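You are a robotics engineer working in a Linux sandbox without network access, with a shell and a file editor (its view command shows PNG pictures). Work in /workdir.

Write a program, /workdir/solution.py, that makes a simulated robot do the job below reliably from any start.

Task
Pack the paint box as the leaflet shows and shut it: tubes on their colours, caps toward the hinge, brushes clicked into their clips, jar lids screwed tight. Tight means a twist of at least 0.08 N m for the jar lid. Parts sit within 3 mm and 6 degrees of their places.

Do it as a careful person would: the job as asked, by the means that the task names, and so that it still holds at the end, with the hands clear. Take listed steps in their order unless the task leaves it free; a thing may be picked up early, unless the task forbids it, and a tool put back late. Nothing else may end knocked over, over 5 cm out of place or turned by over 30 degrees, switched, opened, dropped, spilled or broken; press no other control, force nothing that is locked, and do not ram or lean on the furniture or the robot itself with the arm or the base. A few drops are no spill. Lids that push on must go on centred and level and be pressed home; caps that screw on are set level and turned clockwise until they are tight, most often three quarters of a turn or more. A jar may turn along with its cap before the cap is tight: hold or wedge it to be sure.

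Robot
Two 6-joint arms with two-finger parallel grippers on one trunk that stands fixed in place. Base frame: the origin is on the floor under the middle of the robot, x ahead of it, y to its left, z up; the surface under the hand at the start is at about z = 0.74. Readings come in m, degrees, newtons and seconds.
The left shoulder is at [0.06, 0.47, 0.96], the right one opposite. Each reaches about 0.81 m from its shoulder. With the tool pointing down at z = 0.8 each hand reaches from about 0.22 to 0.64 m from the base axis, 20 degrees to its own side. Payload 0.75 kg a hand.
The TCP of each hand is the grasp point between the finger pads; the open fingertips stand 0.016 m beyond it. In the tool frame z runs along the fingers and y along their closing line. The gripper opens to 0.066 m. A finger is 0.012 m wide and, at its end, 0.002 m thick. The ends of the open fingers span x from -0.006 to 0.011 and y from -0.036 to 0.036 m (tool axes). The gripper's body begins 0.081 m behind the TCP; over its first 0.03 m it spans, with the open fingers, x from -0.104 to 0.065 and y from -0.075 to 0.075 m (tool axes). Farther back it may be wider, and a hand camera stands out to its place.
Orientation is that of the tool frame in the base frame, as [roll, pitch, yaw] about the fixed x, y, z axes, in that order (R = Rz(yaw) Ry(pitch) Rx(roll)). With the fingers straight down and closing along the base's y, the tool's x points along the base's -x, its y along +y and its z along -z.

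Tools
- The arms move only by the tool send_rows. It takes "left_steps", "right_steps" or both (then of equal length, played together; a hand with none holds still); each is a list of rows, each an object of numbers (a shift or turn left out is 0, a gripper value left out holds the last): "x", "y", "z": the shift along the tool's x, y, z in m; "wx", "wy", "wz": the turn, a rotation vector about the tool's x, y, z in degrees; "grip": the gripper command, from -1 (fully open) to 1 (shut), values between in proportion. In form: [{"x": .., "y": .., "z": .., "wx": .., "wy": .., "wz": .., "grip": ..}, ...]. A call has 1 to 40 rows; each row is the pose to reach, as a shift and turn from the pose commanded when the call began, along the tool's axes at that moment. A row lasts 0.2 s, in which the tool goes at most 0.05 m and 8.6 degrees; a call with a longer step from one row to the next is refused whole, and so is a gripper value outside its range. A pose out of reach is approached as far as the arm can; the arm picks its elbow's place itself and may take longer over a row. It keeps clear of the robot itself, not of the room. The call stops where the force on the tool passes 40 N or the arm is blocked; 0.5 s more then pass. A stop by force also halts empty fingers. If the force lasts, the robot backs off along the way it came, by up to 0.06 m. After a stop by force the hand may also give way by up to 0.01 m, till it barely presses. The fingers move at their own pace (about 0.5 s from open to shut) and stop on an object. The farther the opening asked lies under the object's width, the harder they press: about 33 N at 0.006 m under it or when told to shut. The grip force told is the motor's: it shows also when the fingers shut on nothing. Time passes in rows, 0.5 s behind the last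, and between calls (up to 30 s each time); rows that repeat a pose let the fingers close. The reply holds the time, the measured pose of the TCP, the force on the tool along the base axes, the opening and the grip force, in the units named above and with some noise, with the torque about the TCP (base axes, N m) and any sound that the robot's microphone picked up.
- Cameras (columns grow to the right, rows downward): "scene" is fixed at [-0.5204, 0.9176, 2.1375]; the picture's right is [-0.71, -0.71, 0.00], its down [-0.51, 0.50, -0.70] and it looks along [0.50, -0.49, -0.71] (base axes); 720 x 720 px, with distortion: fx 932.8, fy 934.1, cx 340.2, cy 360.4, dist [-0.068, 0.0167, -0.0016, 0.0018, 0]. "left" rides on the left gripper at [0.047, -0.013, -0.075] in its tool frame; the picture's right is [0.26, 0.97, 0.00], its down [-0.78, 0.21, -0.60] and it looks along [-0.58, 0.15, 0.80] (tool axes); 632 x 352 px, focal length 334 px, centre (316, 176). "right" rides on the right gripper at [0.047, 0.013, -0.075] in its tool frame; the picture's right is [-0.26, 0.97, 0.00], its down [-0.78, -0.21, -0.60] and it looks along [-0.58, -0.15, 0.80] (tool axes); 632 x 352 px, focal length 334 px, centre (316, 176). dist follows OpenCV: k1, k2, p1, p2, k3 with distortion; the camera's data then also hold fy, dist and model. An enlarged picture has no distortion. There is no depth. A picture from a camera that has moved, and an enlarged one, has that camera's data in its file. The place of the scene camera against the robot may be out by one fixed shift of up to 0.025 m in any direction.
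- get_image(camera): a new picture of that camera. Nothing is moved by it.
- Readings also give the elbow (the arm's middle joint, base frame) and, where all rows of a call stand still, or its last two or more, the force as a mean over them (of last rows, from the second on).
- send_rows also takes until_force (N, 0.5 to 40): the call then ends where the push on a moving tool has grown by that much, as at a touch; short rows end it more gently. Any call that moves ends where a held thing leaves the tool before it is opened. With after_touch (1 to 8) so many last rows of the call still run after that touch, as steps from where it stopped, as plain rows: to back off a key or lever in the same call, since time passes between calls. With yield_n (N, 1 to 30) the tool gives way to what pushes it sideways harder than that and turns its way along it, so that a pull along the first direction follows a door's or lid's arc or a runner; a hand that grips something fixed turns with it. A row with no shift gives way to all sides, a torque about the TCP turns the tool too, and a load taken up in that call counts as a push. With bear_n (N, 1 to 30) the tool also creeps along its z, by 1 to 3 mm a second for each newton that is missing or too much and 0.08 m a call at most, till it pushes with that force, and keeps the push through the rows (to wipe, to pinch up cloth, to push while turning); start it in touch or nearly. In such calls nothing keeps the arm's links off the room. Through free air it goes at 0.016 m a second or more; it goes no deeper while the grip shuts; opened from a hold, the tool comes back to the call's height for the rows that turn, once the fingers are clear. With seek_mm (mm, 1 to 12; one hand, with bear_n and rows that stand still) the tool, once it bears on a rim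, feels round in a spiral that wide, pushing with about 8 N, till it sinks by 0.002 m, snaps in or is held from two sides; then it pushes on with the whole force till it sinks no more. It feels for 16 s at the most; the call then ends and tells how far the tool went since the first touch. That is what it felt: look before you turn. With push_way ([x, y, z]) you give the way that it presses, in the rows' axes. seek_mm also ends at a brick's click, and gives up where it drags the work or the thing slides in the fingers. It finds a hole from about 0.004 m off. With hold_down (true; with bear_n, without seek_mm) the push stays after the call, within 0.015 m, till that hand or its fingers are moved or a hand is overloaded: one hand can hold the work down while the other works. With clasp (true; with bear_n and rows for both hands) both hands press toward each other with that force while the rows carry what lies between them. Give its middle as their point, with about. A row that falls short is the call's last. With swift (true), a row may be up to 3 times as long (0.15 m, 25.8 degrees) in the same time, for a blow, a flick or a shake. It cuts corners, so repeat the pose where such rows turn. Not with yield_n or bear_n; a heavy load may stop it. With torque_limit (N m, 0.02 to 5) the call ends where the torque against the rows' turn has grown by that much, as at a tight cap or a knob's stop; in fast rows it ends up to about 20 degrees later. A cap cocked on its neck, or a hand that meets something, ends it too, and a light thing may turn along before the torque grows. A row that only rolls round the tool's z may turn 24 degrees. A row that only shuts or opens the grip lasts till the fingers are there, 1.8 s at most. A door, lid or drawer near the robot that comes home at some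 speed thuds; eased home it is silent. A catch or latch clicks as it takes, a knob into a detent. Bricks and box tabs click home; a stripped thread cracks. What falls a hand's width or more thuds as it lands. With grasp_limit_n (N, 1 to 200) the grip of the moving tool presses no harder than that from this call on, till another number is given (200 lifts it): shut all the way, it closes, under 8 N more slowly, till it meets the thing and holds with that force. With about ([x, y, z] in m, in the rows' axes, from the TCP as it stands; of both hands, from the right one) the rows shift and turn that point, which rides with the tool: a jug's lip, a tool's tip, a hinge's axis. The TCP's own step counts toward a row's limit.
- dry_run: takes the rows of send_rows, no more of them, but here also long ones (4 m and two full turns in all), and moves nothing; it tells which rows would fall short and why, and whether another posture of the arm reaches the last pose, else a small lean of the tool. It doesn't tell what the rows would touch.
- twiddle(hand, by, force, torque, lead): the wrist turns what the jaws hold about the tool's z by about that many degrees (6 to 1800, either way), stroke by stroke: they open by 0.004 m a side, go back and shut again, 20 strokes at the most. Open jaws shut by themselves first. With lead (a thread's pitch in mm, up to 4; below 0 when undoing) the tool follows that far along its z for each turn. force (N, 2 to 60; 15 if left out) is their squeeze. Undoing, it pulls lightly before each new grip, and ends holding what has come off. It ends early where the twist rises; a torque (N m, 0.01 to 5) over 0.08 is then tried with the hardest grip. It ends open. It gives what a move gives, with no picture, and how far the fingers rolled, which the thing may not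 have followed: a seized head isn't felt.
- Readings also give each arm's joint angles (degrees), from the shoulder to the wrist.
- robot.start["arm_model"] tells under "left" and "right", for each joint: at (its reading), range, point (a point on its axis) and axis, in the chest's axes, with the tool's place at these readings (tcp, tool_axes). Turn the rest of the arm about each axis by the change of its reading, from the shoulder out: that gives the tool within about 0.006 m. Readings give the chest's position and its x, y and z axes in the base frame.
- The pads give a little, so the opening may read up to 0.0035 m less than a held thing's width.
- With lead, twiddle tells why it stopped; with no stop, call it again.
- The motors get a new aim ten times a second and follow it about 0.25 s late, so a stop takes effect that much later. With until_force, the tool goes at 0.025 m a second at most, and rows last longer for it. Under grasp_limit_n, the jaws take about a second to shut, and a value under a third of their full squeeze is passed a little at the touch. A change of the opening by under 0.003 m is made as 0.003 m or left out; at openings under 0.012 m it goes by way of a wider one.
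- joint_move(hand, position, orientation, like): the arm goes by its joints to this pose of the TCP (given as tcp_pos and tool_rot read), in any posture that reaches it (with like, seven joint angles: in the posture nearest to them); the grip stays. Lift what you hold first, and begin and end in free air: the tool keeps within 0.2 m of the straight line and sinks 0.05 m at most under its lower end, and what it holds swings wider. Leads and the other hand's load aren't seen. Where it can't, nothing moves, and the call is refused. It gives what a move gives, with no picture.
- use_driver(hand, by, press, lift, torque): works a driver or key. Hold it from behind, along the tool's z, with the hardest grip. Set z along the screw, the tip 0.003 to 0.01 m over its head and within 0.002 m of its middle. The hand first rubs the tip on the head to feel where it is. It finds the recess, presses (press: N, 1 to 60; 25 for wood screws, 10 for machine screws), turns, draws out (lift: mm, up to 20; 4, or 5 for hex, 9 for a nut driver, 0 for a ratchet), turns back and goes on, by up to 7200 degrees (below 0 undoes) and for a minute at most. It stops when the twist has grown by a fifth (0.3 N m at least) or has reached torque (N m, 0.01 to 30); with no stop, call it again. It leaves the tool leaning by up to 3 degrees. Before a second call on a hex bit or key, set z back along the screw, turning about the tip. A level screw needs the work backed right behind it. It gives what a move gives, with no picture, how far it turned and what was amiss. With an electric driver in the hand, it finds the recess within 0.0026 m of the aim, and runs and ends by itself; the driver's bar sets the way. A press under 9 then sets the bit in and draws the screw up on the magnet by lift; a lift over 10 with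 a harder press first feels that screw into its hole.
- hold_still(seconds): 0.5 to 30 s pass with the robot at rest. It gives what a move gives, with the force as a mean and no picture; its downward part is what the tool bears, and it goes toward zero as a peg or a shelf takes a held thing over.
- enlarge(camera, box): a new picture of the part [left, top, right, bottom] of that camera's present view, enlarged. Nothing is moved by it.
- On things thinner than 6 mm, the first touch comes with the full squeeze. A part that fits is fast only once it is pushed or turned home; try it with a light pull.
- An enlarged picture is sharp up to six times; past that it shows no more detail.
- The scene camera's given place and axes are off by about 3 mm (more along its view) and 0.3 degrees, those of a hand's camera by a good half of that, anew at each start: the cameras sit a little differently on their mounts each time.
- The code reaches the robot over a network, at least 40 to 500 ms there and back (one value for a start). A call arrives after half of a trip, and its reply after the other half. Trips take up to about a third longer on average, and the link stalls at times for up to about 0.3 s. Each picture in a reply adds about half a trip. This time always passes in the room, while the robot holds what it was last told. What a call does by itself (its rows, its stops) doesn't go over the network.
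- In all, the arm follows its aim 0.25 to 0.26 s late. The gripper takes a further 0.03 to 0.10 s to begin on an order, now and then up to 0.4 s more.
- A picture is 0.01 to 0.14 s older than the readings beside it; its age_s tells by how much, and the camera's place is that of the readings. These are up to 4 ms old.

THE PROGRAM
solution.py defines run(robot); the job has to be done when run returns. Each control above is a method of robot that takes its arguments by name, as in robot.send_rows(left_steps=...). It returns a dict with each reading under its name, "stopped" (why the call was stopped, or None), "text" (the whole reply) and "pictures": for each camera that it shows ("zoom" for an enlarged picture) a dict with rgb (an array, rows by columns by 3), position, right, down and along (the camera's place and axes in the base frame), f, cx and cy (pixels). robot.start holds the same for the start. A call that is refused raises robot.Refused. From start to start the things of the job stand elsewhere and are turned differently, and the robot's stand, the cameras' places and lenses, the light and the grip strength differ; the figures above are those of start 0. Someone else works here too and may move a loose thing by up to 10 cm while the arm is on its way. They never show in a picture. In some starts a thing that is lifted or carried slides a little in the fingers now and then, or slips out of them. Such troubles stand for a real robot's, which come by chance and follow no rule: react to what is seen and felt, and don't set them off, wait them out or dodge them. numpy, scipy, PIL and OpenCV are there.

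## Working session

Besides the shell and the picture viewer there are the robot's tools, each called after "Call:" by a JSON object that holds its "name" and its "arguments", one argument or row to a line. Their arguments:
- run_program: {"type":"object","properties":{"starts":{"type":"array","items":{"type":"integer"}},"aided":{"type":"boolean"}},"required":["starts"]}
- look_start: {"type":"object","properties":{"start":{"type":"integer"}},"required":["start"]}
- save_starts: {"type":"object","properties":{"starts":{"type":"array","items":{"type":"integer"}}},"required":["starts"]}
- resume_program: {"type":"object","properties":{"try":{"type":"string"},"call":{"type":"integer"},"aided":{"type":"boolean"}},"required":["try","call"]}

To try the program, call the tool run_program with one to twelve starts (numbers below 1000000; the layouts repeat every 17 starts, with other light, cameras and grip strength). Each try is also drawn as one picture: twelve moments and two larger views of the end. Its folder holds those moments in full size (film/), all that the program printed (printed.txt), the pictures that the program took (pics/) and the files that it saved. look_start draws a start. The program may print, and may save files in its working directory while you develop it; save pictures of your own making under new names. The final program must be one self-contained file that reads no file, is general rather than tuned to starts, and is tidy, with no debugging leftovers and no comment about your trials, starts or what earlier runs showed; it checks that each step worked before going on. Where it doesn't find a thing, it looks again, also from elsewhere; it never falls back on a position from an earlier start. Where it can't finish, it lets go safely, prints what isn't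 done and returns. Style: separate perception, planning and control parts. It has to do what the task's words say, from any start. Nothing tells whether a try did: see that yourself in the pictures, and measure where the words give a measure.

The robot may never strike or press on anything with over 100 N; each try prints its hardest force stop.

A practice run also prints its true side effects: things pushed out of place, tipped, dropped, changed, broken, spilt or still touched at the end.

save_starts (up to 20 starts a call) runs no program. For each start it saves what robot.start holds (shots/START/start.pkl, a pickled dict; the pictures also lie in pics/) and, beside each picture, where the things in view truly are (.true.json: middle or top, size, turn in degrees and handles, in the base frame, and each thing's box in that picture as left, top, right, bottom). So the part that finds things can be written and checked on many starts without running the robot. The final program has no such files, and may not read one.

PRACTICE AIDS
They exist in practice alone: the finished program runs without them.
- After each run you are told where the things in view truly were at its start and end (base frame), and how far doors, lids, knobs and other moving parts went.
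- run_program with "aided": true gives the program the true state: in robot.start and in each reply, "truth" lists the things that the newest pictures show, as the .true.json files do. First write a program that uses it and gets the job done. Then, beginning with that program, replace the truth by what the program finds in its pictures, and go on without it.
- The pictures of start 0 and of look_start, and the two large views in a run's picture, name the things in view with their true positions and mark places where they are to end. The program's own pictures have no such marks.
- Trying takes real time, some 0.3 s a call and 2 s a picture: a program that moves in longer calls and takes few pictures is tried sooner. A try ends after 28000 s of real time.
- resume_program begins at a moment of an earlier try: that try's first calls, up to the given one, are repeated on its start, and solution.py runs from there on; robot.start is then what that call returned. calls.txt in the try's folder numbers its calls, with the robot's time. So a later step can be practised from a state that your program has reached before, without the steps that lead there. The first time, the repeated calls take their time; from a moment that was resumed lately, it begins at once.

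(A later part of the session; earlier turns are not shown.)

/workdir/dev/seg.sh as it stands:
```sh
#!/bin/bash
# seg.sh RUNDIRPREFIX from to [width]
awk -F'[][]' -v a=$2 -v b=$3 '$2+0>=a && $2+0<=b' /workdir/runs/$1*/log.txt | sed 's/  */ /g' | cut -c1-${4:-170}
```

```bash
cd /workdir; cat src/10_shapes.py src/20_vision.py
```

```text
# ======================================================================================
# Shapes. The box's own frame lies under its middle: x toward the jars, y toward the hinge.
# A part's own frame lies in its middle; a tube's cap is at +y, a brush's bristles are at +x.
# ======================================================================================

COLOURS = {
    "table": (99, 121, 147), "wood": (200, 168, 126), "floor": (155, 127, 94), "brass": (145, 102, 32),
    "brown": (85, 58, 42), "white": (195, 195, 195), "yellow": (198, 172, 48), "orange": (188, 106, 44),
    "red": (168, 56, 52), "purple": (99, 60, 144), "blue": (56, 80, 168), "green": (49, 118, 81),
    "black": (54, 56, 59), "metal": (145, 145, 145), "amber": (152, 94, 41), "cream": (229, 214, 155),
    "teal": (38, 74, 86), "bristle": (198, 180, 143), "paper": (222, 222, 222), "print": (190, 190, 190)}
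TUBE_COLOURS = ("white", "yellow", "orange", "red", "purple", "blue", "green")
BRUSH_RADIUS = {"red": 3.5, "blue": 4.5, "black": 5.5}
SLOT_X = -125.0 + 33.0 * np.arange(7)
CLIP_X = (-67.0, 13.0)
CLIP_Y = 26.1 + 27.0 * np.arange(3)
POCKETS = ((117.0, -67.0, 17.6), (117.0, -14.0, 17.6), (117.0, 55.0, 25.6))
BOX_HALF = (148.0, 110.5)
FLOOR, RIM, POCKET_TOP, REST_HEIGHT = 8.0, 36.0, 19.0, 12.0
LID_TIGHT, THREAD_LENGTH, THREAD_PITCH = 41.8, 5.7, 3.0
HINGE = np.array([0.0, 111.3, RIM])
COVER_OPEN = 105.0
PAD = np.array([3.2, 0.0, 16.0])
WIDE = 66.0


@dataclass(eq=False)
class Piece:
    """A convex piece of a thing, of one colour."""
    corners: np.ndarray
    colour: str


class Shape:
    """Convex pieces with their faces and edges."""

    def __init__(self, pieces):
        self.pieces = pieces
        planes, self.first_plane, edges = [], [], []
        for piece in pieces:
            hull = ConvexHull(piece.corners)
            self.first_plane.append(sum(map(len, planes)))
            planes.append(np.unique(hull.equations.round(5), axis=0))
            for face, neighbours in enumerate(hull.neighbors):
                for corner, other in enumerate(neighbours):
                    normals = hull.equations[[face, other], :3]
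                    if other > face and normals[0] @ normals[1] < 0.99999:
                        edges.append(np.r_[piece.corners[np.delete(hull.simplices[face], corner)], normals])
        self.planes, self.edges = np.concatenate(planes).astype(np.float32), np.array(edges)
        self.piece_of_plane = np.repeat(np.arange(len(pieces)), [len(faces) for faces in planes])
        self.colours = np.array([list(COLOURS).index(piece.colour) for piece in pieces])
        self.corners = np.concatenate([piece.corners for piece in pieces])
        self.half = np.abs(self.corners).max(0)
        self.radius = norm(self.corners).max()
        self.bounds = np.array([(piece.corners.min(0), piece.corners.max(0)) for piece in pieces])

    def cast(self, eye, rays):
        """How far each ray goes till it meets the shape, with the colour and the normal there."""
        slope = rays.astype(np.float32) @ self.planes[:, :3].T + np.float32(1e-12)
        far = -(self.planes[:, :3] @ eye.astype(np.float32) + self.planes[:, 3]) / slope
        entries = np.where(slope < 0, far, -np.inf)
        enter = np.maximum.reduceat(entries, self.first_plane, axis=1)
        leave = np.minimum.reduceat(np.where(slope > 0, far, np.inf), self.first_plane, axis=1)
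        enter[(enter > leave) | (enter < 0)] = np.inf
        piece = enter.argmin(1)
        plane = np.where(self.piece_of_plane == piece[:, None], entries, -np.inf).argmax(1)
        return enter.min(1), self.colours[piece], self.planes[plane, :3]


def block(xs, ys, zs, colour):
    return Piece(np.array(list(itertools.product(xs, ys, zs)), float), colour)


def rounded_block(half_x, half_y, zs, bevels, colour):
    """A block with bevelled upright edges and a bevel below and above."""
    corners = []
    for z, way, bevel in zip(zs, (1, -1), bevels):
        for sx, sy in itertools.product((-1, 1), (-1, 1)):
            corners += [(sx * half_x, sy * (half_y - 2), z + way * bevel),
                        (sx * (half_x - 2), sy * half_y, z + way * bevel),
                        (sx * (half_x - 2), sy * (half_y - 2), z)]
    return Piece(np.array(corners), colour)


def round_piece(axis, sections, colour, count=20):
    """A piece through elliptic sections (place along the axis, half width, half height)."""
    angles = np.arange(count) * 2 * np.pi / count
    rings = [np.insert(np.c_[width * np.cos(angles), height * np.sin(angles)], axis, at, axis=1)
             for at, width, height in sections]
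    return Piece(np.concatenate(rings), colour)


def walls(x, y, half_x, half_y, thickness, zs):
    """Four walls round an opening."""
    outer_x, outer_y = half_x + thickness, half_y + thickness
    return [wall for s in (-1, 1) for wall in (
        block((x + s * half_x, x + s * outer_x), (y - outer_y, y + outer_y), zs, "wood"),
        block((x - outer_x, x + outer_x), (y + s * half_y, y + s * outer_y), zs, "wood"))]


def tube_shape(colour):
    return Shape([block((-13.3, 13.3), (-49, -44), (-0.8, 0.8), "metal"),
                  round_piece(1, ((-44, 13.3, 1.0), (-38.7, 12.6, 2.5)), "white"),
                  round_piece(1, ((-38.7, 12.6, 2.5), (-10, 9.8, 8.4)), colour),
                  round_piece(1, ((-10, 9.8, 8.4), (-1.3, 9.5, 9.5)), "white"),
                  round_piece(1, ((-1.3, 9.5, 9.5), (30, 9.5, 9.5)), colour),
                  round_piece(1, ((30, 9.5, 9.5), (35, 4.5, 4.5)), "metal"),
                  round_piece(1, ((36.5, 7, 7), (49, 6, 6)), colour),
                  block((-4.5, 4.5), (6, 28.5), (8, 9.6), "print")])


def brush_shape(colour):
    r = BRUSH_RADIUS[colour]
    return Shape([round_piece(0, ((-105, 0.55 * r, 0.55 * r), (-52.5, r, r), (52, r, r)), colour, 16),
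                  round_piece(0, ((52, r, r), (82.3, 0.9 * r, 0.9 * r)), "metal", 16),
                  round_piece(0, ((82.3, 0.85 * r, 0.85 * r), (104.3, 0.55 * r, 0.55 * r)), "bristle", 16)])


def cover_at(angle):
    """The pose of the box's lid in the box's frame."""
    return pose(HINGE, turn(-X * angle)) @ pose(-HINGE)


def moved_pieces(frame, pieces):
    return [Piece(apply(frame, piece.corners), piece.colour) for piece in pieces]


JAR = Shape([rounded_block(17, 17, (-18, 8), (1.8, 1.8), "amber"),
             round_piece(2, ((8, 14, 14), (16.7, 14, 14), (18, 12.7, 12.7)), "amber", 32),
             round_piece(2, ((17, 11.3, 11.3), (18.1, 11.3, 11.3)), "cream", 32),
             block((-17.2, 17.2), (-12.5, 12.5), (-11, 3), "print"),
             block((-12.5, 12.5), (-17.2, 17.2), (-11, 3), "print")])
TIN = Shape([rounded_block(16.6, 24.8, (-19, 11), (1.6, 0), "teal"),
             rounded_block(16.8, 25, (11, 19), (0, 1.6), "metal"),
             block((-9.1, 9.1), (-18.2, 18.2), (18, 19.2), "paper"), block((-6, 6), (-16, 16), (18, 19.3), "print")])
LID = Shape([round_piece(2, ((-5, 17, 17), (4.3, 17, 17), (5, 16.3, 16.3)), "black", 32)])
REST = Shape([block((x - 5, x + 5), (-55, 55), (0, 12), "white") for x in (-40, 40)]
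             + [block((x - 5, x + 5), (y - 5, y + 5), (12, 19), "white")
                for x in (-40, 40) for y in (-50, -16.7, 16.7, 50)] + [block((-35, 35), (-8, 8), (0, 4), "white")])
BOX_SOLID = (walls(0, 0, 140, 102.5, 8, (0, RIM))
             + [block((-140, 140), (-102.5, 102.5), (0, FLOOR), "floor"),
                block((-140, 89), (1.25, 6.25), (FLOOR, 22), "wood")]
             + [block((x + 15, x + 18), (-102.5, 1.25), (FLOOR, 17), "wood") for x in SLOT_X]
             + [wall for x, y, half in POCKETS for wall in walls(x, y, 17.6, half, 3, (FLOOR, POCKET_TOP))]
             + [block((x - 4, x + 4), (y - r - 2.3, y + r + 2.3), (FLOOR, 23 + r), "brass")
                for x in CLIP_X for y, r in zip(CLIP_Y, BRUSH_RADIUS.values())]
             + [block((-48, 48), (-132, -110.5), (14, 24), "brown")])
BOX = Shape(BOX_SOLID
            + [block((x - 10, x + 10), (-84.9, -19.9), (FLOOR, 8.35), c) for x, c in zip(SLOT_X, TUBE_COLOURS)]
            + [block((x - 11, x + 11), (1.25, 6.25), (22, 22.4), c) for x, c in zip(SLOT_X, TUBE_COLOURS)]
            + [block((-53, -1), (y - 5, y + 5), (FLOOR, 8.35), c) for y, c in zip(CLIP_Y, BRUSH_RADIUS)])
COVER = Shape(walls(0, 0, 140, 102.5, 8, (RIM, 56))
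              + [block((-148, 148), (-110.5, 110.5), (54, 60), "wood"),
                 block((-14, 14), (-122, -110.5), (44, 56), "brass")])
OPEN_BOX = Shape(BOX.pieces + moved_pieces(cover_at(COVER_OPEN), COVER.pieces))
BOX_HULL, COVER_HULL = (Shape([block((-148, 148), (-110.5, 110.5), zs, "wood")]) for zs in ((0, RIM), (RIM, 60)))
SHUT_BOX = Shape(BOX_SOLID[:4] + BOX_SOLID[-1:] + COVER.pieces)

# The straight outlines of a finger (outer edge, inner edge, tip) and the body behind them;
# y counts outward from the pad.
FINGER_LINES = np.array([[(8.44, 1.97, 16), (18.99, 24.38, -36)], [(-1.51, -0.05, 16), (-21.22, 5.32, -40)],
                         [(8.44, -0.04, 16.14), (-1.51, -0.04, 16.14)]])
FINGER_ROOT = np.array([(x, y, z) for y in (6, 38) for x, z in ((18, -38), (24, -42), (27, -50), (28, -66), (-34, -66))]
                       + [(-21, 6, -38), (-21, 24, -38)], float)


@functools.lru_cache(maxsize=200)
def hand_balls(opening):
    """Balls (x, y, z, radius) that cover the hand, with a margin that grows away from the tips."""
    balls = []
    for up in (0, 3, 6, 10, 14, 19, 25, 32, 40, 48, 56, 68, 80):
        xs = np.linspace(-1.5 - 0.352 * up, np.interp(up, (0, 52, 64), (8.4, 19, 30)), 3)
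        for spread in (0.095 * up, np.interp(up, (0, 52, 62), (2, 24.4, 38))):
            balls += [(x, s * (opening / 2 + spread), PAD[2] - up, 0.05 * up) for x in xs for s in (-1, 1)]
    balls += [(x, y, -89, 22) for x in (-20, 16) for y in (-61, -41, -20, 0, 20, 41, 61)]
    balls += [(50, y, -83, 22) for y in (-20, 0, 20)]
    balls += [(x, y, z, 24) for x in (-98, -76) for y in (-9, 9) for z in (-116, -130)]
    balls += [(-45, 0, -135, 28), (0, 0, -120, 40), (0, 0, -160, 40), (0, 0, -200, 40)]
    return np.array(balls, float)


def arm_balls(side, joints, hand):
    """The hand's balls and those of the forearm, in the base frame."""
    elbow, wrist, tool = arm_frames(side, joints)
    forearm = np.c_[wrist + np.outer(np.linspace(0.1, 1, 8), elbow - wrist), np.full(8, 40.0)]
    return np.r_[np.c_[apply(tool, hand[:, :3]), hand[:, 3]], forearm]

# ======================================================================================
# Perception: pictures, and fitting shapes to them
# ======================================================================================

PALETTE = np.array(list(COLOURS.values()), float)
COLOUR = {name: index for index, name in enumerate(COLOURS)}
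MOUNT = {side: pose((47.1, -12.4 * s, -75.2), turn(Z * (90 - 14.84 * s)) @ turn(X * -36.62))
         for side, s in zip(SIDES, (1, -1))}


def tint_of(rgb):
    """Two numbers for the hue and strength of a colour, and one for its brightness."""
    return np.log(rgb + 14.0) @ np.array([[0.707, 0.408, 0.333], [-0.707, 0.408, 0.333], [0, -0.816, 0.333]], rgb.dtype)


def cast_into(eye, rays, bodies):
    """Depth, colour, normal and body (-1: the table) that each ray meets first; bodies are (shape, pose)."""
    depth = np.minimum((TABLE - eye[2]) / np.minimum(rays[:, 2], -1e-6), 1e5)
    colour, body, normal = np.full(len(rays), COLOUR["table"]), np.full(len(rays), -1), np.tile(Z, (len(rays), 1))
    for index, (shape, frame) in enumerate(bodies):
        near = np.flatnonzero(norm(np.cross(rays, frame[:3, 3] - eye)) < shape.radius)
        if len(near):
            far, paint, facing = shape.cast(apply(inverse(frame), eye), rays[near] @ frame[:3, :3])
            hit = far < depth[near]
            depth[near[hit]], colour[near[hit]], body[near[hit]] = far[hit], paint[hit], index
            normal[near[hit]] = facing[hit] @ frame[:3, :3].T
    return depth, colour, normal, body


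def shaded(colour, normal):
    return PALETTE[colour] * (0.66 + 0.34 * np.clip(normal[:, 2:], 0, 1))


class View:
    """A picture with its camera's pose and a mask of the pixels that the robot doesn't hide."""

    def __init__(self, picture, camera):
        self.rgb = np.asarray(picture["rgb"], np.float32)
        self.camera, self.focal = camera, float(picture["f"])
        self.centre = np.array([picture["cx"], picture["cy"]], float) - 0.5
        self.size = np.array(self.rgb.shape[1::-1])
        self.free = np.zeros(self.rgb.shape[:2], np.uint8)
        self.free[3:-3, 3:-3] = 1
        self.gain, self.odds = np.ones(3, np.float32), None
        self.side = self.tool = self.box = None

    @property
    def eye(self):
        return self.camera[:3, 3]

    def project(self, points):
        local = (points - self.eye) @ self.camera[:3, :3]
        return local[..., :2] / np.maximum(local[..., 2:], 3.0) * self.focal + self.centre

    def rays(self, pixels):
        return unit(np.c_[(pixels - self.centre) / self.focal, np.ones(len(pixels))] @ self.camera[:3, :3].T)

    def on_level(self, pixels, height):
        rays = self.rays(pixels)
        return self.eye + rays * ((height - self.eye[2]) / np.minimum(rays[:, 2:], -1e-3))

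    def index(self, pixels):
        """Row and column of each pixel; those outside land on the masked border."""
        whole = np.clip(pixels + 0.5, 0, self.size - 1).astype(np.intp)
        return whole[..., 1], whole[..., 0]

    def shows(self, points):
        return self.free[self.index(self.project(points))] > 0

    def hide_fingers(self, tool, opening):
        for points, s in itertools.product((FINGER_LINES.reshape(-1, 3), FINGER_ROOT), (1, -1)):
            if points is not FINGER_ROOT:
                points = np.r_[points, [(19, 5, -36), (-21, 24, -40)]]
            pixels = self.project(apply(tool, (points + Y * opening / 2) * (1, s, 1)))
            outline = cv2.convexHull(pixels.astype(np.int32))
            cv2.fillConvexPoly(self.free, outline, 0)
            cv2.polylines(self.free, [outline], True, 0, 7)

    def hide_balls(self, balls):
        depth = (balls[:, :3] - self.eye) @ self.camera[:3, 2]
        for pixel, radius, far in zip(self.project(balls[:, :3]), balls[:, 3], depth):
            if far > 60:
                cv2.circle(self.free, tuple(map(int, pixel)), int((radius + 12) * self.focal / far), 0, -1)

    def balance(self, world):
        """Takes out exposure and colour cast by the table and the wood in view."""
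        pixels = grid(*(np.linspace(8, size - 8, 26) for size in self.size))
        pixels = pixels[self.free[self.index(pixels)] > 0]
        rays = self.rays(pixels)
        depth, colour, normal, _ = cast_into(self.eye, rays, world.bodies())
        known = world.on_table(self.eye + rays * depth[:, None]) & (colour <= COLOUR["floor"])
        if known.sum() >= 12:
            ratios = np.log(shaded(colour, normal) / (self.rgb[self.index(pixels)] + 1))[known]
            brightness = ratios.mean(1, keepdims=True)
            cast = np.clip(np.median(ratios - brightness, axis=0), -0.25, 0.25)
            self.gain = np.exp(np.median(brightness) + cast).astype(np.float32)

    def likeness(self):
        """For each pixel and colour of the palette, how well they agree (0 to 1)."""
        if self.odds is None:
            tints = tint_of(cv2.GaussianBlur(self.rgb, (0, 0), 0.8) * self.gain)
            misfit = np.empty((len(PALETTE),) + self.free.shape, np.float32)
            for index, tint in enumerate(tint_of(PALETTE)):
                strength = norm(tint[:2])
                hue = unit(tint[:2] + 1e-6)
                axes = np.array([[*hue, 0], [-hue[1], hue[0], 0], [0, 0, 1]])
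                spread = (0.08 + 0.17 * strength, 0.07 + 0.08 * strength, 0.45)
                misfit[index] = (((tints - tint.astype(np.float32)) @ (axes.T / spread).astype(np.float32)) ** 2).sum(2)
            self.odds = np.exp(-0.25 * (misfit - np.minimum(misfit.min(0), 8)))
        return self.odds


@dataclass
class Outline:
    """Points on the edges of a shape that should show, in its own frame, and what to expect across them."""
    points: np.ndarray
    across: np.ndarray
    contrast: np.ndarray


def outline_of(view, shape, frame, others):
    start, end, first, second = shape.edges.transpose(1, 0, 2)
    sight = apply(inverse(frame), view.eye) - start
    front, back = (sight * first).sum(1) > 0, (sight * second).sum(1) > 0
    useful = (front != back) | (front & ((first * second).sum(1) < 0.5))
    start, end = start[useful], end[useful]
    marks = np.r_[0, np.cumsum(norm(end - start))]
    spacing = max(4 * norm(frame[:3, 3] - view.eye) / view.focal, marks[-1] / 5000)
    along = np.arange(spacing / 2, marks[-1], spacing)
    edge = np.searchsorted(marks, along) - 1
    tangent = unit(end - start)[edge]
    points = start[edge] + tangent * (along - marks[edge])[:, None]
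    shown = np.flatnonzero(view.shows(apply(frame, points)))
    shown = shown[::len(shown) // 1500 + 1]
    points, tangent = points[shown], tangent[shown]

    bodies = [(shape, frame)] + others
    sight = apply(frame, points) - view.eye
    pixels = view.project(apply(frame, points))
    run = view.project(apply(frame, points + 0.1 * tangent)) - pixels
    across = unit(run[:, ::-1] * (-1, 1))
    seen = cast_into(view.eye, unit(sight), bodies)[0] > norm(sight) - 1.0
    points, pixels, across = points[seen], pixels[seen], across[seen]
    sides = [cast_into(view.eye, view.rays(pixels + s * 1.2 * across), bodies) for s in (-1, 1)]
    before, after = (shaded(colour, normal) for _, colour, normal, _ in sides)
    contrast, grey = after - before, unit(after + before)
    telling = contrast - 0.65 * grey * (contrast * grey).sum(1, keepdims=True)
    good = ((norm(contrast) > 48) | (norm(telling) > 30)) & ((sides[0][3] == 0) | (sides[1][3] == 0))
    good &= (sides[0][1] != sides[1][1]) | (sides[0][1] == COLOUR["wood"])
    for _, colour, _, _ in sides:
        good &= ~np.isin(colour, (COLOUR["print"], COLOUR["brass"], COLOUR["brown"]))
    hue = (tint_of(after) - tint_of(before))[:, :2]
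    hue = unit(hue) * (norm(hue) > 0.2)[:, None]
    return Outline(points[good], across[good], np.c_[unit(telling), hue][good])


def edge_profiles(view, pixels, across, contrast, reach):
    """The strength of the expected edge at each half pixel across it, by its contrast in colour or, where a
    shadow upsets that, in hue alone. The robot's pixels count as none."""
    offsets = np.arange(-reach - 1.5, reach + 1.6, 0.5)
    line = pixels[:, None] + across[:, None] * offsets[:, None]
    side = (across[:, ::-1] * (-1, 1))[:, None]
    colours = sum(cv2.remap(view.rgb, (line + s * side).astype(np.float32), None, cv2.INTER_LINEAR,
                            borderMode=cv2.BORDER_REPLICATE) for s in (-1.2, 0, 1.2)) * view.gain / 3
    colours = np.concatenate([colours, 55 * tint_of(colours)[..., :2]], axis=2)
    slope = 2 * ndimage.gaussian_filter1d(colours, 1.6, axis=1, order=1, mode="nearest")
    matches = []
    for part, least in ((slice(0, 3), 0.45), (slice(3, 5), 0.8)):
        matching = (slope[..., part] * contrast[:, None, part]).sum(2)
        matches.append(matching * np.clip(matching / (norm(slope[..., part]) + 1e-6) / least, 0, 1))
    return offsets, np.maximum(*matches) * view.free[view.index(line)]


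def strongest(offsets, profiles, reach):
    """Where each profile has its best peak, near ones preferred, and how strong that is."""
    inner = profiles[:, 1:-1]
    peaks = (inner >= profiles[:, :-2]) & (inner > profiles[:, 2:])
    worth = np.sqrt(np.maximum(inner, 0)) * peaks * np.exp(-0.5 * (offsets[1:-1] / reach) ** 2)
    rows, best = np.arange(len(profiles)), worth.argmax(1) + 1
    before, peak, after = (profiles[rows, best + step] for step in (-1, 0, 1))
    finer = 0.25 * (before - after) / np.minimum(before - 2 * peak + after, -1e-6)
    return offsets[best] + np.clip(finer, -0.3, 0.3), peak * (worth.max(1) > 0)


def edge_rates(view, frame, points, across):
    """How many pixels each edge point goes across its edge for a unit of each of the six motions."""
    local = apply(inverse(view.camera) @ frame, points)
    push = np.c_[across, -(across * local[:, :2]).sum(1) / local[:, 2]] * view.focal / local[:, 2:]
    push = push @ view.camera[:3, :3].T @ frame[:3, :3]
    return np.c_[push, np.radians(np.cross(points, push))]


def firm_rates(view, frame, outline):
    """The edge rates, but an edge that runs almost along x or y tells nothing of the place along that axis."""
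    rates = edge_rates(view, frame, outline.points, outline.across)
    rates[:, :2] *= np.abs(rates[:, :2]) > 0.13 * norm(rates[:, :3])[:, None]
    return rates


@dataclass
class Fit:
    """A pose found in a picture, the share and number of edge points that support it, and its covariance."""
    pose: np.ndarray
    support: float = 0.0
    count: int = 0
    spread: np.ndarray = None


def best_shift(view, frame, outline, slack):
    """The shift along x and y and the turn about z, within the slack, that best lines the edges up."""
    rates = firm_rates(view, frame, outline)[:, [0, 1, 5]]
    typical = np.percentile(np.abs(rates), 97, axis=0) + 1e-6
    tries = grid(*(np.linspace(-far, far, 2 * int(min(far * rate / 1.5, most)) + 1) * (far * rate >= 1.5)
                   for far, rate, most in zip(slack, typical, (12, 12, 5))))
    pick = slice(None, None, len(rates) // 300 + 1)
    moves = tries @ rates[pick].T
    reach = min(math.ceil(np.abs(moves).max()), 70)
    pixels = view.project(apply(frame, outline.points[pick]))
    offsets, profiles = edge_profiles(view, pixels, outline.across[pick], outline.contrast[pick], reach)
    worth = ndimage.gaussian_filter1d(ndimage.maximum_filter1d(np.tanh(profiles / 12), 3, axis=1), 2, axis=1)
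    columns = np.clip(np.round((moves - offsets[0]) * 2).astype(int), 0, len(offsets) - 1)
    scores = worth[np.arange(len(worth)), columns].mean(1) - 0.02 * ((tries / (np.array(slack) + 1e-6)) ** 2).sum(1)
    x, y, yaw = tries[scores.argmax()]
    return frame @ level_pose(x, y, 0, yaw)


def spread_of(sigmas, axes=np.eye(3)):
    """The covariance of shifts along and turns about the given axes."""
    both = np.kron(np.eye(2), axes)
    return both @ np.diag(np.square(sigmas)) @ both.T


def fit_edges(view, shape, guess, spread, others=(), slack=None):
    """Fits a shape's edges. The spread is the covariance of the guess, in the shape's own axes."""
    frame, others, prior = guess, list(others), np.linalg.inv(spread)
    outline = outline_of(view, shape, frame, others)
    if slack is not None and len(outline.points) >= 8:
        frame = best_shift(view, frame, outline, slack)
    for reach, afresh in ((7, slack is not None), (4, False), (3, True), (2, False)):
        if afresh:
            outline = outline_of(view, shape, frame, others)
        if len(outline.points) < 8:
            return Fit(guess)
        pixels = view.project(apply(frame, outline.points))
        offsets, strength = strongest(*edge_profiles(view, pixels, outline.across, outline.contrast, reach), reach)
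        found = pixels + outline.across * offsets[:, None]
        trust = np.clip((strength - 2) / 6, 0, 1) * min(1.0, 150 / len(pixels)) / 1.5
        for _ in range(4):
            miss = ((found - view.project(apply(frame, outline.points))) * outline.across).sum(1)
            rates = firm_rates(view, frame, outline)
            weighted = rates.T * trust / (1 + (miss / (0.35 * reach)) ** 2)
            weight = weighted @ rates
            frame = frame @ motion(np.linalg.solve(weight + prior, weighted @ miss - prior @ six_of(inverse(guess) @ frame)))
    return Fit(frame, float(np.mean((np.abs(miss) < 1.6) & (strength > 3))), len(miss), np.linalg.inv(weight + prior))


def fit_mount(picture, side, opening):
    """The pose of a hand's camera in the tool frame, from the outlines of its fingers, and the share that agree."""
    view = View(picture, MOUNT[side])
    points, ways = [], []
    for s, ((start, end), span) in itertools.product((1, -1), zip(FINGER_LINES, ((0.06, 0.42), (0.05, 0.7), (0.25, 0.75)))):
        shares = np.linspace(*span, 20 if span[0] < 0.2 else 8)[:, None]
        points.append((start + shares * (end - start) + Y * opening / 2) * (1, s, 1))
        run = np.diff(view.project(points[-1][[0, -1]]), axis=0)[0]
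        way = unit(run[::-1] * (-1, 1))
        inside = view.project(np.array([0, s * (opening / 2 + 7), -8]))
        ways.append(np.tile(way * np.sign(way @ (view.project(points[-1][0]) - inside)), (len(shares), 1)))
    points, ways, frame = np.concatenate(points), np.concatenate(ways), np.eye(4)
    view.rgb = np.minimum(view.rgb, 130)
    for reach in (24, 16, 9, 5, 3):
        pixels = view.project(apply(frame, points))
        offsets, profiles = edge_profiles(view, pixels, ways, np.tile((0.577, 0.577, 0.577, 0, 0), (len(points), 1)), reach)
        behind = view.rgb[view.index(pixels[:, None] + ways[:, None] * (offsets[:, None] - 4))].mean(2)
        offsets, strength = strongest(offsets, profiles * (behind < 85), reach)
        found = pixels + ways * offsets[:, None]
        for _ in range(5):
            miss = ((found - view.project(apply(frame, points))) * ways).sum(1)
            rates = edge_rates(view, frame, points, ways)[:, :3]
            weighted = rates.T * (strength > 4) / (1 + (miss / (0.2 * reach)) ** 2)
            frame = shifted(frame, np.linalg.solve(weighted @ rates + 0.3 * np.eye(3), weighted @ miss - 0.3 * frame[:3, 3]))
    return inverse(frame) @ MOUNT[side], float(np.mean((np.abs(miss) < 0.8) & (strength > 4)))
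```

```bash
cd /workdir; cat src/00_geometry.py src/40_plan.py; cat dev/dbg.py dev/r0.py dev/mk.sh
```

```text
"""Packs the paint box as its leaflet shows and shuts it.

Lengths are in millimetres and angles in degrees; a pose is a 4 x 4 matrix in the base frame.
The file has five parts: geometry and shapes, perception, planning, control, and the job.
"""
import contextlib
import copy
import dataclasses
import functools
import heapq
import itertools
import math
from dataclasses import dataclass

import cv2
import numpy as np
from scipy import ndimage
from scipy.spatial import ConvexHull
from scipy.spatial.transform import Rotation

# ======================================================================================
# Geometry
# ======================================================================================

X, Y, Z = np.eye(3)
DOWN = np.diag([-1.0, 1.0, -1.0])
TABLE = 740.0
SIDES = ("left", "right")
OUTWARD = {"left": 1, "right": -1}


class Trouble(Exception):
    """A step did not work; it may be tried anew after a fresh look."""


def turn(vector):
    """The rotation matrix of a rotation vector."""
    return cv2.Rodrigues(np.radians(np.asarray(vector, float)))[0]


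def turn_of(rotation):
    """The rotation vector of a rotation matrix."""
    return Rotation.from_matrix(rotation[:3, :3]).as_rotvec(degrees=True)


def pose(place=(0, 0, 0), rotation=None):
    result = np.eye(4)
    result[:3, 3] = place
    if rotation is not None:
        result[:3, :3] = rotation
    return result


def level_pose(x, y, z, yaw):
    return pose((x, y, z), turn(Z * yaw))


HALF_TURN = level_pose(0, 0, 0, 180)


def yaw_of(frame):
    return math.degrees(math.atan2(frame[1, 0] - frame[0, 1], frame[0, 0] + frame[1, 1]))


def inverse(frame):
    return pose(-frame[:3, :3].T @ frame[:3, 3], frame[:3, :3].T)


def apply(frame, points):
    return np.asarray(points, float) @ frame[:3, :3].T + frame[:3, 3]


def shifted(frame, shift):
    return pose(frame[:3, 3] + shift, frame[:3, :3])


def motion(six):
    """The pose of a shift and a rotation vector."""
    return pose(six[:3], turn(six[3:]))


def six_of(frame):
    return np.r_[frame[:3, 3], turn_of(frame)]


def between(start, end, share):
    return start @ motion(six_of(inverse(start) @ end) * share)


def gap(first, second):
    """Distance and angle between two poses."""
    six = six_of(inverse(first) @ second)
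    return norm(six[:3]), norm(six[3:])


def is_near(first, second, distance, angle):
    return bool(np.all(np.less(gap(first, second), (distance, angle))))


def grid(*axes):
    return np.stack(np.meshgrid(*axes, indexing="ij"), -1).reshape(-1, len(axes))


def first_of(entry):
    return entry[0]


def norm(vectors):
    return np.linalg.norm(vectors, axis=-1)


def unit(vectors):
    return vectors / np.maximum(norm(vectors), 1e-12)[..., None]


def wrap(angle, period=360.0):
    return (angle + period / 2) % period - period / 2


def angle_between(first, second):
    return math.degrees(math.acos(np.clip(unit(first) @ unit(second), -1, 1)))


SHOULDER = {"left": np.array([60.0, 470.0, 960.0]), "right": np.array([60.0, -470.0, 960.0])}
UPPER_ARM = np.array([60.0, 0.0, 300.0])
FOREARM = 300.0
HAND_LENGTH = 200.0
JOINT_LOW = np.array([-170.0, -60.0, 22.0, -115.0, 14.0, -168.0])
JOINT_HIGH = np.array([170.0, 68.5, 165.0, 115.0, 121.0, 168.0])


def arm_frames(side, joints):
    """Elbow, wrist and tool pose at joints (swing, shoulder, elbow, roll, pitch, spin)."""
    upper = turn(Z * joints[0]) @ turn(Y * joints[1])
    fore = upper @ turn(Y * joints[2])
    hand = fore @ turn(Z * joints[3]) @ turn(Y * joints[4]) @ turn(Z * joints[5])
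    elbow = SHOULDER[side] + upper @ UPPER_ARM
    wrist = elbow + fore[:, 2] * FOREARM
    return elbow, wrist, pose(wrist + hand[:, 2] * HAND_LENGTH, hand)


def tool_at(side, joints):
    return arm_frames(side, joints)[2]


def joints_at(side, tool):
    """The elbow-up joints for a tool pose; the arm is stretched if the pose is too far."""
    wrist = tool[:3, 3] - tool[:3, 2] * HAND_LENGTH - SHOULDER[side]
    upper, offset = norm(UPPER_ARM), math.atan2(UPPER_ARM[0], UPPER_ARM[2])
    cosine = (wrist @ wrist - upper ** 2 - FOREARM ** 2) / (2 * upper * FOREARM)
    bend = math.acos(min(1.0, max(-1.0, cosine)))
    lean = math.atan2(math.hypot(wrist[0], wrist[1]), wrist[2])
    lean -= math.atan2(FOREARM * math.sin(bend), upper + FOREARM * math.cos(bend))
    arm = np.degrees([math.atan2(wrist[1], wrist[0]), lean - offset, bend + offset])
    hand = (turn(Z * arm[0]) @ turn(Y * (arm[1] + arm[2]))).T @ tool[:3, :3]
    return np.r_[arm, np.degrees([math.atan2(hand[1, 2], hand[0, 2]),
                                  math.acos(min(1.0, max(-1.0, hand[2, 2]))),
                                  math.atan2(hand[2, 1], -hand[2, 0])])]


def joint_room(joints):
    """Degrees left to the nearest limit of the working range; negative outside it."""
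    return min((joints - JOINT_LOW).min(), (JOINT_HIGH - joints).min())


# ======================================================================================
# Planning
# ======================================================================================

TALL = 240.0


class Solids:
    """Blocks that the arm has to keep clear of."""

    def __init__(self):
        self.axes, self.middles, self.halves = np.zeros((0, 3, 3)), np.zeros((0, 3)), np.zeros((0, 3))

    def add(self, frame, bounds):
        bounds = np.asarray(bounds, float).reshape(-1, 2, 3)
        self.axes = np.r_[self.axes, np.tile(frame[:3, :3], (len(bounds), 1, 1))]
        self.middles = np.r_[self.middles, apply(frame, bounds.mean(1))]
        self.halves = np.r_[self.halves, (bounds[:, 1] - bounds[:, 0]) / 2]
        return self

    def distances(self, points, which):
        beyond = np.abs((points[None] - self.middles[which, None]) @ self.axes[which]) - self.halves[which, None]
        return norm(np.maximum(beyond, 0)) + np.minimum(beyond.max(2), 0)

    def clearance(self, balls, enough=30.0):
        """The least distance from the balls to any block, up to what is enough."""
        probes = balls[::9]
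        reach = (norm(balls[:, None, :3] - probes[:, :3]) + balls[:, 3:]).min(1).max() if len(self.axes) > 12 else 1e9
        near = self.distances(probes[:, :3], slice(None)).min(1) < reach + enough
        return float((self.distances(balls[:, :3], near) - balls[:, 3]).min(initial=enough))


def solids_of(world, *skipped, detailed=False):
    """The room, the known things, and tall blocks wherever the table isn't known to be bare."""
    table, stand = ((-500, -1200, 0), (1500, 1200, TABLE)), ((-500, -700, 0), (165, 700, TABLE + 40))
    beyond = [((-500, low, 0), (1500, low + 400, 2000)) for low in (-1180, 800)]
    solids = Solids().add(np.eye(4), [table, stand, ((world.edge + 690, -900, 0), (1500, 900, 2000))] + beyond)
    for shape, frame in world.bodies(*skipped):
        whole = (shape.bounds[:, 0].min(0), shape.bounds[:, 1].max(0))
        solids.add(frame, shape.bounds[:len(BOX_SOLID)] if detailed or shape is COVER else whole)
    tiles = world.clutter[:160].reshape(32, 5, 72, 5).mean((1, 3)) > 0.3
    for row, filled in enumerate(tiles):
        for first, last in np.flatnonzero(np.diff(np.r_[0, filled, 0])).reshape(-1, 2):
            low, high = CELLS[5 * row, 5 * first] - 2, CELLS[5 * row + 4, 5 * last - 1] + 2
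            solids.add(np.eye(4), ((*low, TABLE), (*high, TABLE + TALL)))
    return solids


def with_load(hand, thing, held):
    """The hand's balls together with points all over the thing that it holds."""
    points = grid(*(np.linspace(-half, half, max(2, int(half / 7))) for half in thing.shape.half))
    return np.r_[hand, np.c_[apply(held, points), np.zeros(len(points))]]


def joint_cost(start, end):
    return norm((end - start) * (1, 1, 1, 0.3, 0.3, 0.12))


def places_round(side, joints):
    """Joints that have the tool raised, drawn toward the shoulder, moved aside or backed along its axis."""
    tool = tool_at(side, joints)
    back = unit((SHOULDER[side] - tool[:3, 3]) * (1, 1, 0))
    shifts = grid((0, 40, 90, 150, 220, 290), (0, 60, 130, 210, 300), (0, -70, 70))[1:] @ (Z, back, np.cross(Z, back))
    tools = [shifted(tool, shift) for shift in np.r_[shifts, np.outer((-40, -90), tool[:3, 2])]]
    places = (joints_at(side, each) for each in tools if each[0, 3] > min(255, tool[0, 3] - 1))
    return [place for place in places if joint_room(place) > -2 and np.abs(place - joints).max() < 100]


def route(side, start, end, hand, solids):
    """Joint waypoints from start to end that keep clear of the solids, by a wide margin if there is room."""
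    def room(joints):
        return solids.clearance(arm_balls(side, joints, hand))

    ends = [(tool_at(side, joints)[:3, 3], room(joints)) for joints in (start, end)]
    places = np.array([start, end] + places_round(side, start) + places_round(side, end))
    for wanted, share, growth in ((22, 0.75, 0.15), (10, 0.4, 0.05)):
        def is_free(joints):
            place = tool_at(side, joints)[:3, 3]
            margins = (min(share * left, left - 1) + growth * norm(place - spot) for spot, left in ends)
            return room(joints) >= min(wanted, *margins)
        way = shortest_way(places, is_free)
        if way:
            return way
    raise Trouble("the arm has no free way")


def shortest_way(places, is_free):
    """The shortest way from the first of these joints to the second; a stretch is checked only once it is wanted."""
    def passable(first, second):
        count = max(1, math.ceil(np.abs((second - first) / (1.6, 1.6, 1.6, 4, 4, 8)).max()))
        return all(is_free(first + (second - first) * k / count) for k in sorted(range(1, count), key=lambda k: -(k & -k)))

    usable = functools.cache(lambda index: index < 2 or is_free(places[index]))
    left, waiting, reached = joint_cost(places, places[1]), [(0.0, 0.0, (0,))], set()
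    for _ in range(6000):
        if not waiting:
            break
        _, cost, way = heapq.heappop(waiting)
        if way[-1] in reached or not usable(way[-1]) or (len(way) > 1 and not passable(*places[list(way[-2:])])):
            continue
        if way[-1] == 1:
            return list(places[list(way[1:])])
        reached.add(way[-1])
        for index, more in enumerate(cost + 6 + joint_cost(places[way[-1]], places)):
            if index not in reached:
                heapq.heappush(waiting, (more + 1.3 * left[index], more, way + (index,)))
    return None


def viewpoint(side, mask, points, distance, now, world, solids, used=()):
    """A tool pose from which a hand's camera sees the points well, with its merit; (None, -inf) if there is none."""
    middle, hand = points.mean(0), hand_balls(WIDE)
    view, mount = copy.copy(mask), mask.camera
    sight = unit(np.array([0.0, -0.25, 1.0]))
    aim = pose(rotation=turn(unit(np.cross(sight, Z)) * angle_between(sight, Z)))
    home = math.degrees(math.atan2(*(SHOULDER[side] - middle)[1::-1]))
    slants = [(0, 0)] + [(tilt, home + off) for tilt in (15, 30, 45) for off in (-100, -50, 0, 50, 100)]
    cover, options = [(COVER, world.box.pose @ cover_at(world.cover))], []
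    for (tilt, heading), roll, far in itertools.product(slants, range(0, 360, 30), (distance, 0.85 * distance)):
        axes = turn(Z * heading) @ turn(Y * tilt) @ turn(Z * roll) @ DOWN
        view.camera = pose(middle - axes[:, 2] * far, axes) @ aim
        tool = view.camera @ inverse(mount)
        joints = joints_at(side, tool)
        if joint_room(joints) < 4:
            continue
        shown = view.shows(points) & (cast_into(view.eye, unit(points - view.eye), cover)[3] < 0)
        merit = shown.mean() - 0.12 * (tilt / 45) ** 2 - 0.0012 * joint_cost(now, joints)
        merit -= sum(0.5 * math.exp(-(joint_cost(other, joints) + 0.2 * abs(other[5] - joints[5])) / 35) for other in used)
        options.append((merit, tool, joints))
    for merit, tool, joints in sorted(options, key=lambda option: -option[0]):
        if solids.clearance(arm_balls(side, joints, hand)) >= 25:
            return tool, merit
    return None, -math.inf

import pickle,time,base64,zlib,traceback,sys
np.set_printoptions(precision=1,suppress=True,linewidth=190)
class D: n=0; truth=[]; pic=0; t0=time.time(); snaps=[]; verbose=1; log=open('log.txt','w'); marks={}; resume=None; depth=0
def say(*a): print(f'[{D.n}]',*a,file=D.log,flush=True)
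_print=print
class Cap(BaseException): pass
D.troubles=0; D.cap=7; D.tmax=1900
def print(*a,**k):
    anew=str(a[0]).startswith('Trying anew')
    if not anew: _print(*a,**k)
    if 'file' not in k: say('PRINT',*a)
    D.troubles+=anew
    if anew and D.troubles>D.cap: raise Cap
def wstate(W):
    w=W.world
    return dict(cal=(w.calibration.state.copy(),w.calibration.spread.astype('f8'),dict(w.calibration.mount)),things=[(t.pose,t.doubt,t.in_box,t.packed,t.seat,t.last,t.tight) for t in [w.box,w.rest]+w.parts],cover=w.cover,clear=np.packbits(w.clear),edge=w.edge,shift=W.eyes.scene_shift,held={a.side:(None if a.load is None else w.parts.index(a.load),a.held,a.width) for a in W.arms.values()})
def mark(name):
    W=D.w; s=wstate(W); s.update(sight=W.world.sightings.copy(),unseen=W.world.unseen.astype('f2'),arms={a.side:(a.aim,copy.deepcopy(vars(a.lag))) for a in W.arms.values()},readings={a:b for a,b in W.link.readings.items() if a not in('pictures','truth','arm_model')},scene={k:v for k,v in W.link.start['pictures']['scene'].items() if k!='rgb'},masks={k:(np.packbits(v.free),v.focal,v.centre) for k,v in W.eyes.masks.items()},n=D.n)
    if W.link.readings['time']-D.tstart>D.tmax: raise Cap
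    s['eyes']=(W.eyes.sighting,W.eyes.hands_saw_box); D.marks[D.n]=s; say('=====',name,'t=%.0f real=%.0f'%(W.link.readings['time'],time.time()-D.t0))
def restore(W):
    s=pickle.loads(zlib.decompress(base64.b64decode(D.resume))); w=W.world; c=w.calibration; c.state,c.spread,c.mount=s['cal']; D.n=s['n']
    for t,x in zip([w.box,w.rest]+w.parts,s['things']): t.pose,t.doubt,t.in_box,t.packed,_,t.last,t.tight=(x+(False,))[:7]
    w.cover=s['cover']; w.edge=s['edge']; w.sightings=s['sight']; w.unseen=s['unseen'].astype(float); w.mark_clear(np.unpackbits(s['clear'])[:w.clear.size].reshape(w.clear.shape)>0); W.eyes.scene_shift=s['shift']; W.eyes.sighting,W.eyes.hands_saw_box=s.get('eyes',(None,True))
    W.link.readings=s['readings']; W.link.start={'pictures':{'scene':dict(s['scene'],rgb=np.zeros((720,720,3),'u1'))}}
    for k,a in W.arms.items():
        a.aim=s['arms'][k][0]; vars(a.lag).update(s['arms'][k][1]); i,a.held,a.width=s['held'][k]; a.load=None if i is None else w.parts[i]
        fr,f,ce=s['masks'][k]; v=View(dict(rgb=np.zeros((352,632,3)),f=f,cx=ce[0]+.5,cy=ce[1]+.5),c.mount[k]); v.free=np.unpackbits(fr).reshape(352,632); W.eyes.masks[k]=v
_call=Link.call
def _dcall(s,name,**k):
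    D.n+=1; r=_call(s,name,**k)
    if r.get('pictures'):
        D.pic+=1; D.truth=r.get('truth') or []
        if hasattr(D,'w'):
            p=list(r['pictures'].values())[0]
            D.snaps.append(dict(wstate(D.w),n=D.n,cam=k['camera'],pos=list(p['position']),readings={a:b for a,b in s.readings.items() if a not in('pictures','truth','arm_model')},truth=D.truth))
    else:
        notes=[l[:200] for l in r['text'].split('\n') if not l.startswith(('left_','right_','chest','time',"left j","right j","stops so"))]
        if notes and (name!='dry_run' or 'short' in r['text']): say("   !",name,notes)
    return r
Link.call=_dcall
def tentry(thing,frame):
    nm={'tube':thing.colour+' paint tube','brush':thing.colour+' paint brush','jar':'wax jar','tin':'tack tin','lid':'jar lid','box':'paint box','rest':'-'}[thing.kind]
    ts=[t for t in D.truth if t['name']==nm]
    return min(ts,key=lambda t:norm(np.array(t['centre'])*1e3-frame[:3,3])) if ts else None
def tru(thing,frame):
    t=tentry(thing,frame)
    if t is None: return None
    T=level_pose(*np.array(t['centre'])*1e3,t['yaw'])
    return T@pose((0,10.7,-18)) if thing.kind=='box' else T
def err(thing,frame):
    T=None if frame is None else tru(thing,frame)
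    return '' if T is None else np.r_[frame[:3,3]-T[:3,3],wrap(yaw_of(frame)-yaw_of(T),thing.period)]
def off_seat(thing,box,frame):
    o=inverse(box@thing.seat)@frame; return np.r_[o[:3,3],wrap(yaw_of(o),thing.period)]
def true_off(thing):
    w=D.w.world; B,T=tru(w.box,w.box.pose),tru(thing,thing.pose)
    return '' if B is None or T is None else f"{off_seat(thing,B,T)} tilt {tentry(thing,thing.pose).get('tilt')}"
def wrap_(cls,name,after=None,before=None):
    f=getattr(cls,name)
    def g(s,*a,**k):
        if before: before(s,*a,**k)
        r=f(s,*a,**k)
        if after: after(r,s,*a,**k)
        return r
    setattr(cls,name,g)
_fe=fit_edges
def fit_edges(view,shape,guess,*a,**k):
    f=_fe(view,shape,guess,*a,**k); D.fit=f
    if shape in(BOX,OPEN_BOX,SHUT_BOX): say(f'     boxfit {view.side} {f.support:.2f} {f.count}',six_of(inverse(guess)@f.pose),'err',err(D.w.world.box,f.pose))
    return f
def _conf(r,s,view,thing,guess,*a,**k):
    f=D.fit; sc,sh=colour_scores(view,thing,f.pose,np.zeros((1,3)),s.world.bodies(thing))
    if D.verbose>1 or norm(view.eye-guess[:3,3])<230: say(f'     {"ok " if r is not None else "NO "}{thing} sup {f.support:.2f} n {f.count} col {sc[0]:.2f} sh {sh[0]:.2f}',f.pose[:3,3],'err',err(thing,f.pose if r is None else r))
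wrap_(Eyes,'confirm',_conf)
wrap_(Eyes,'see_held',lambda r,s,view,thing,held:say(f'     held {D.fit.support:.2f} {D.fit.count}',None if r is None else six_of(r@inverse(held)),'est',off_seat(thing,view.box if view.box is not None else s.world.box.pose,view.tool@(held if r is None else r)),'true',true_off(thing)))
wrap_(Arm,'settle',lambda r,s,tool,**k:say('     settled',apply(s.tool,PAD)-apply(tool,PAD),'%.1f'%gap(s.tool,tool)[1]))
wrap_(Arm,'grip',lambda r,s,o,f=None:say('     grip %.1f -> %.1f'%(o,s.opening)))
wrap_(Handler,'take',before=lambda s,way:say('  take',way.thing,way.side,way.thing.pose[:3,3],'tilt %.0f'%angle_between(way.grasp.tool[:3,2],-Z),joints_at(way.side,way.thing.pose@way.grasp.tool).round()))
wrap_(Handler,'drag',before=lambda s,way:say('  drag',way.side,apply(way.grasp.tool,PAD),len(way.goal),way.goal[-1][:2,3],round(yaw_of(way.goal[-1]))),after=lambda r,s,way:say('  dragged',s.world.box.pose[:2,3],round(yaw_of(s.world.box.pose))))
wrap_(Handler,'recover',before=lambda s:say('  recover',traceback.format_exc(limit=-4).replace('\n',' ')[-400:]))
wrap_(Packer,'lower',lambda r,s,arm,tool:say('  lowered',r,apply(arm.tool,PAD)-apply(tool,PAD)))
wrap_(Packer,'pack',before=lambda s,t,c:mark(f'pack {t} {c}'),after=lambda r,s,t,c:say('  packed',t,r,'' if t.in_box is None else off_seat(t,np.eye(4),t.in_box),'true',true_off(t)))
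wrap_(Packer,'click_in',lambda r,s,arm,b,c:say('  click_in',c(),apply(inverse(s.world.box.pose@b.seat)@arm.tool,PAD)))
wrap_(Eyes,'seek_in_box',lambda r,s,v,t:say('  seek_in_box',t,r,err(t,t.pose)))
wrap_(Eyes,'find_box',lambda r,s,*a:r and say('  box moved',s.world.box.pose[:2,3]))
wrap_(Handler,'set_aside',before=lambda s,t,*a:say('  aside',t))
wrap_(Packer,'screw',before=lambda s,t,c:mark(f'screw {c}'),after=lambda r,s,t,c:say('  screwed',r,true_off(t)))
wrap_(Packer,'inspect',before=lambda s,c:mark('inspect'),after=lambda r,s,c:say('  inspected',*[f"\n      {t} {t.packed} {'' if t.in_box is None else off_seat(t,np.eye(4),t.in_box)} true {true_off(t) if t.pose is not None else ''}" for t in s.world.parts]))
wrap_(Packer,'shut',before=lambda s,c:mark(f'shut {c}'),after=lambda r,s,c:say('  shut',r))
wrap_(Packer,'ease_down',before=lambda s,*a:say('  ease',a))
wrap_(Eyes,'see_cover',lambda r,s:say('  cover',s.world.cover))
wrap_(Eyes,'is_down',lambda r,s,v,l:say('  is_down',r,'%.2f'%D.fit.support,apply(inverse(v.box),D.fit.pose[:3,3]),true_off(l)))
wrap_(Arm,'twist',lambda r,s,*a:say('  twist',r,'spin %.0f'%s.joints[5],'tips',apply(s.tool,PAD)))
wrap_(Worker,'get_ready',lambda r,s:mark('ready'))
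wrap_(Worker,'survey',lambda r,s,*a:say('  surveyed edge',s.world.edge,'box',s.world.box.pose[:2,3],*[f'{t}:{t.doubt:.0f}' for t in s.world.parts],s.world.rest.pose is not None))
_wi=Worker.__init__
def _dwi(s,robot):
    if D.resume and 'left_tcp_pos' not in robot.start: robot.start.update(pickle.loads(zlib.decompress(base64.b64decode(D.resume)))['readings'])
    _wi(s,robot); D.w=s; D.tstart=robot.start['time']
    if D.resume: restore(s)
Worker.__init__=_dwi
def dsave():
    pickle.dump(D.snaps,open('snaps.pkl','wb')); pickle.dump(D.marks,open('marks.pkl','wb')); print('calls',D.n,'pics',D.pic,'real %.0f cpu %.0f'%(time.time()-D.t0,time.process_time()),'sim',D.w.link.readings['time'])
_run=run
def run(robot):
    if D.resume: Packer.begin=lambda s,c:True
    try: _run(robot)
    except Cap: print('CAPPED')
    finally: dsave()
#!/bin/bash
cd /workdir; cat src/[0-9]*.py "$@" > /workdir/solution.py; python3 -m py_compile solution.py; rm -rf __pycache__
```

```bash
cd /workdir; ls runs | tail -8; cat dev/pics.py; dev/seg.sh $(ls -d runs/031_start0*) 700 910 200 | cut -c1-220 | head -150
```

```text
026_start12
027_start12
028_start12
029_start0
029_start12
030_start0
031_start0
031_start12
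# pics.py RUN n1 n2 ... : the pictures of those calls -> tmp/a.png, with the truth of things matching WORD
exec(open('/workdir/dev/replay.py').read())
R=Run(sys.argv[1]+'*'); ims=[]; word=os.environ.get('W')
for n in sys.argv[2:]:
    sn=min(R.snaps,key=lambda s:abs(s['n']-int(n))); im=cv2.imread(sn['file']); s=min(500/im.shape[1],280/im.shape[0]) if sn['cam']!='scene' else 280/im.shape[0]
    im=cv2.resize(im,None,fx=s,fy=s,interpolation=cv2.INTER_AREA); im=np.pad(im,((0,282-im.shape[0]),(0,502-im.shape[1]),(0,0))); cv2.putText(im,f"{sn['n']} {sn['cam']}",(5,18),0,.6,(0,255,255),2); ims.append(im)
    if word: print(sn['n'],[(t['name'][:9],[round(c*1e3) for c in t['centre']],t['yaw'],t.get('tilt')) for t in sn['truth'] if any(x in t['name'] for x in word.split(',')) and 'yaw' in t])
c=min(3,len(ims)); ims+=[ims[0]*0]*(-len(ims)%c); cv2.imwrite('/workdir/tmp/a.png',np.vstack([np.hstack(ims[k:k+c]) for k in range(0,len(ims),c)]))awk: fatal: cannot open file `/workdir/runs/runs/031_start0*/log.txt' for reading: No such file or directory
```

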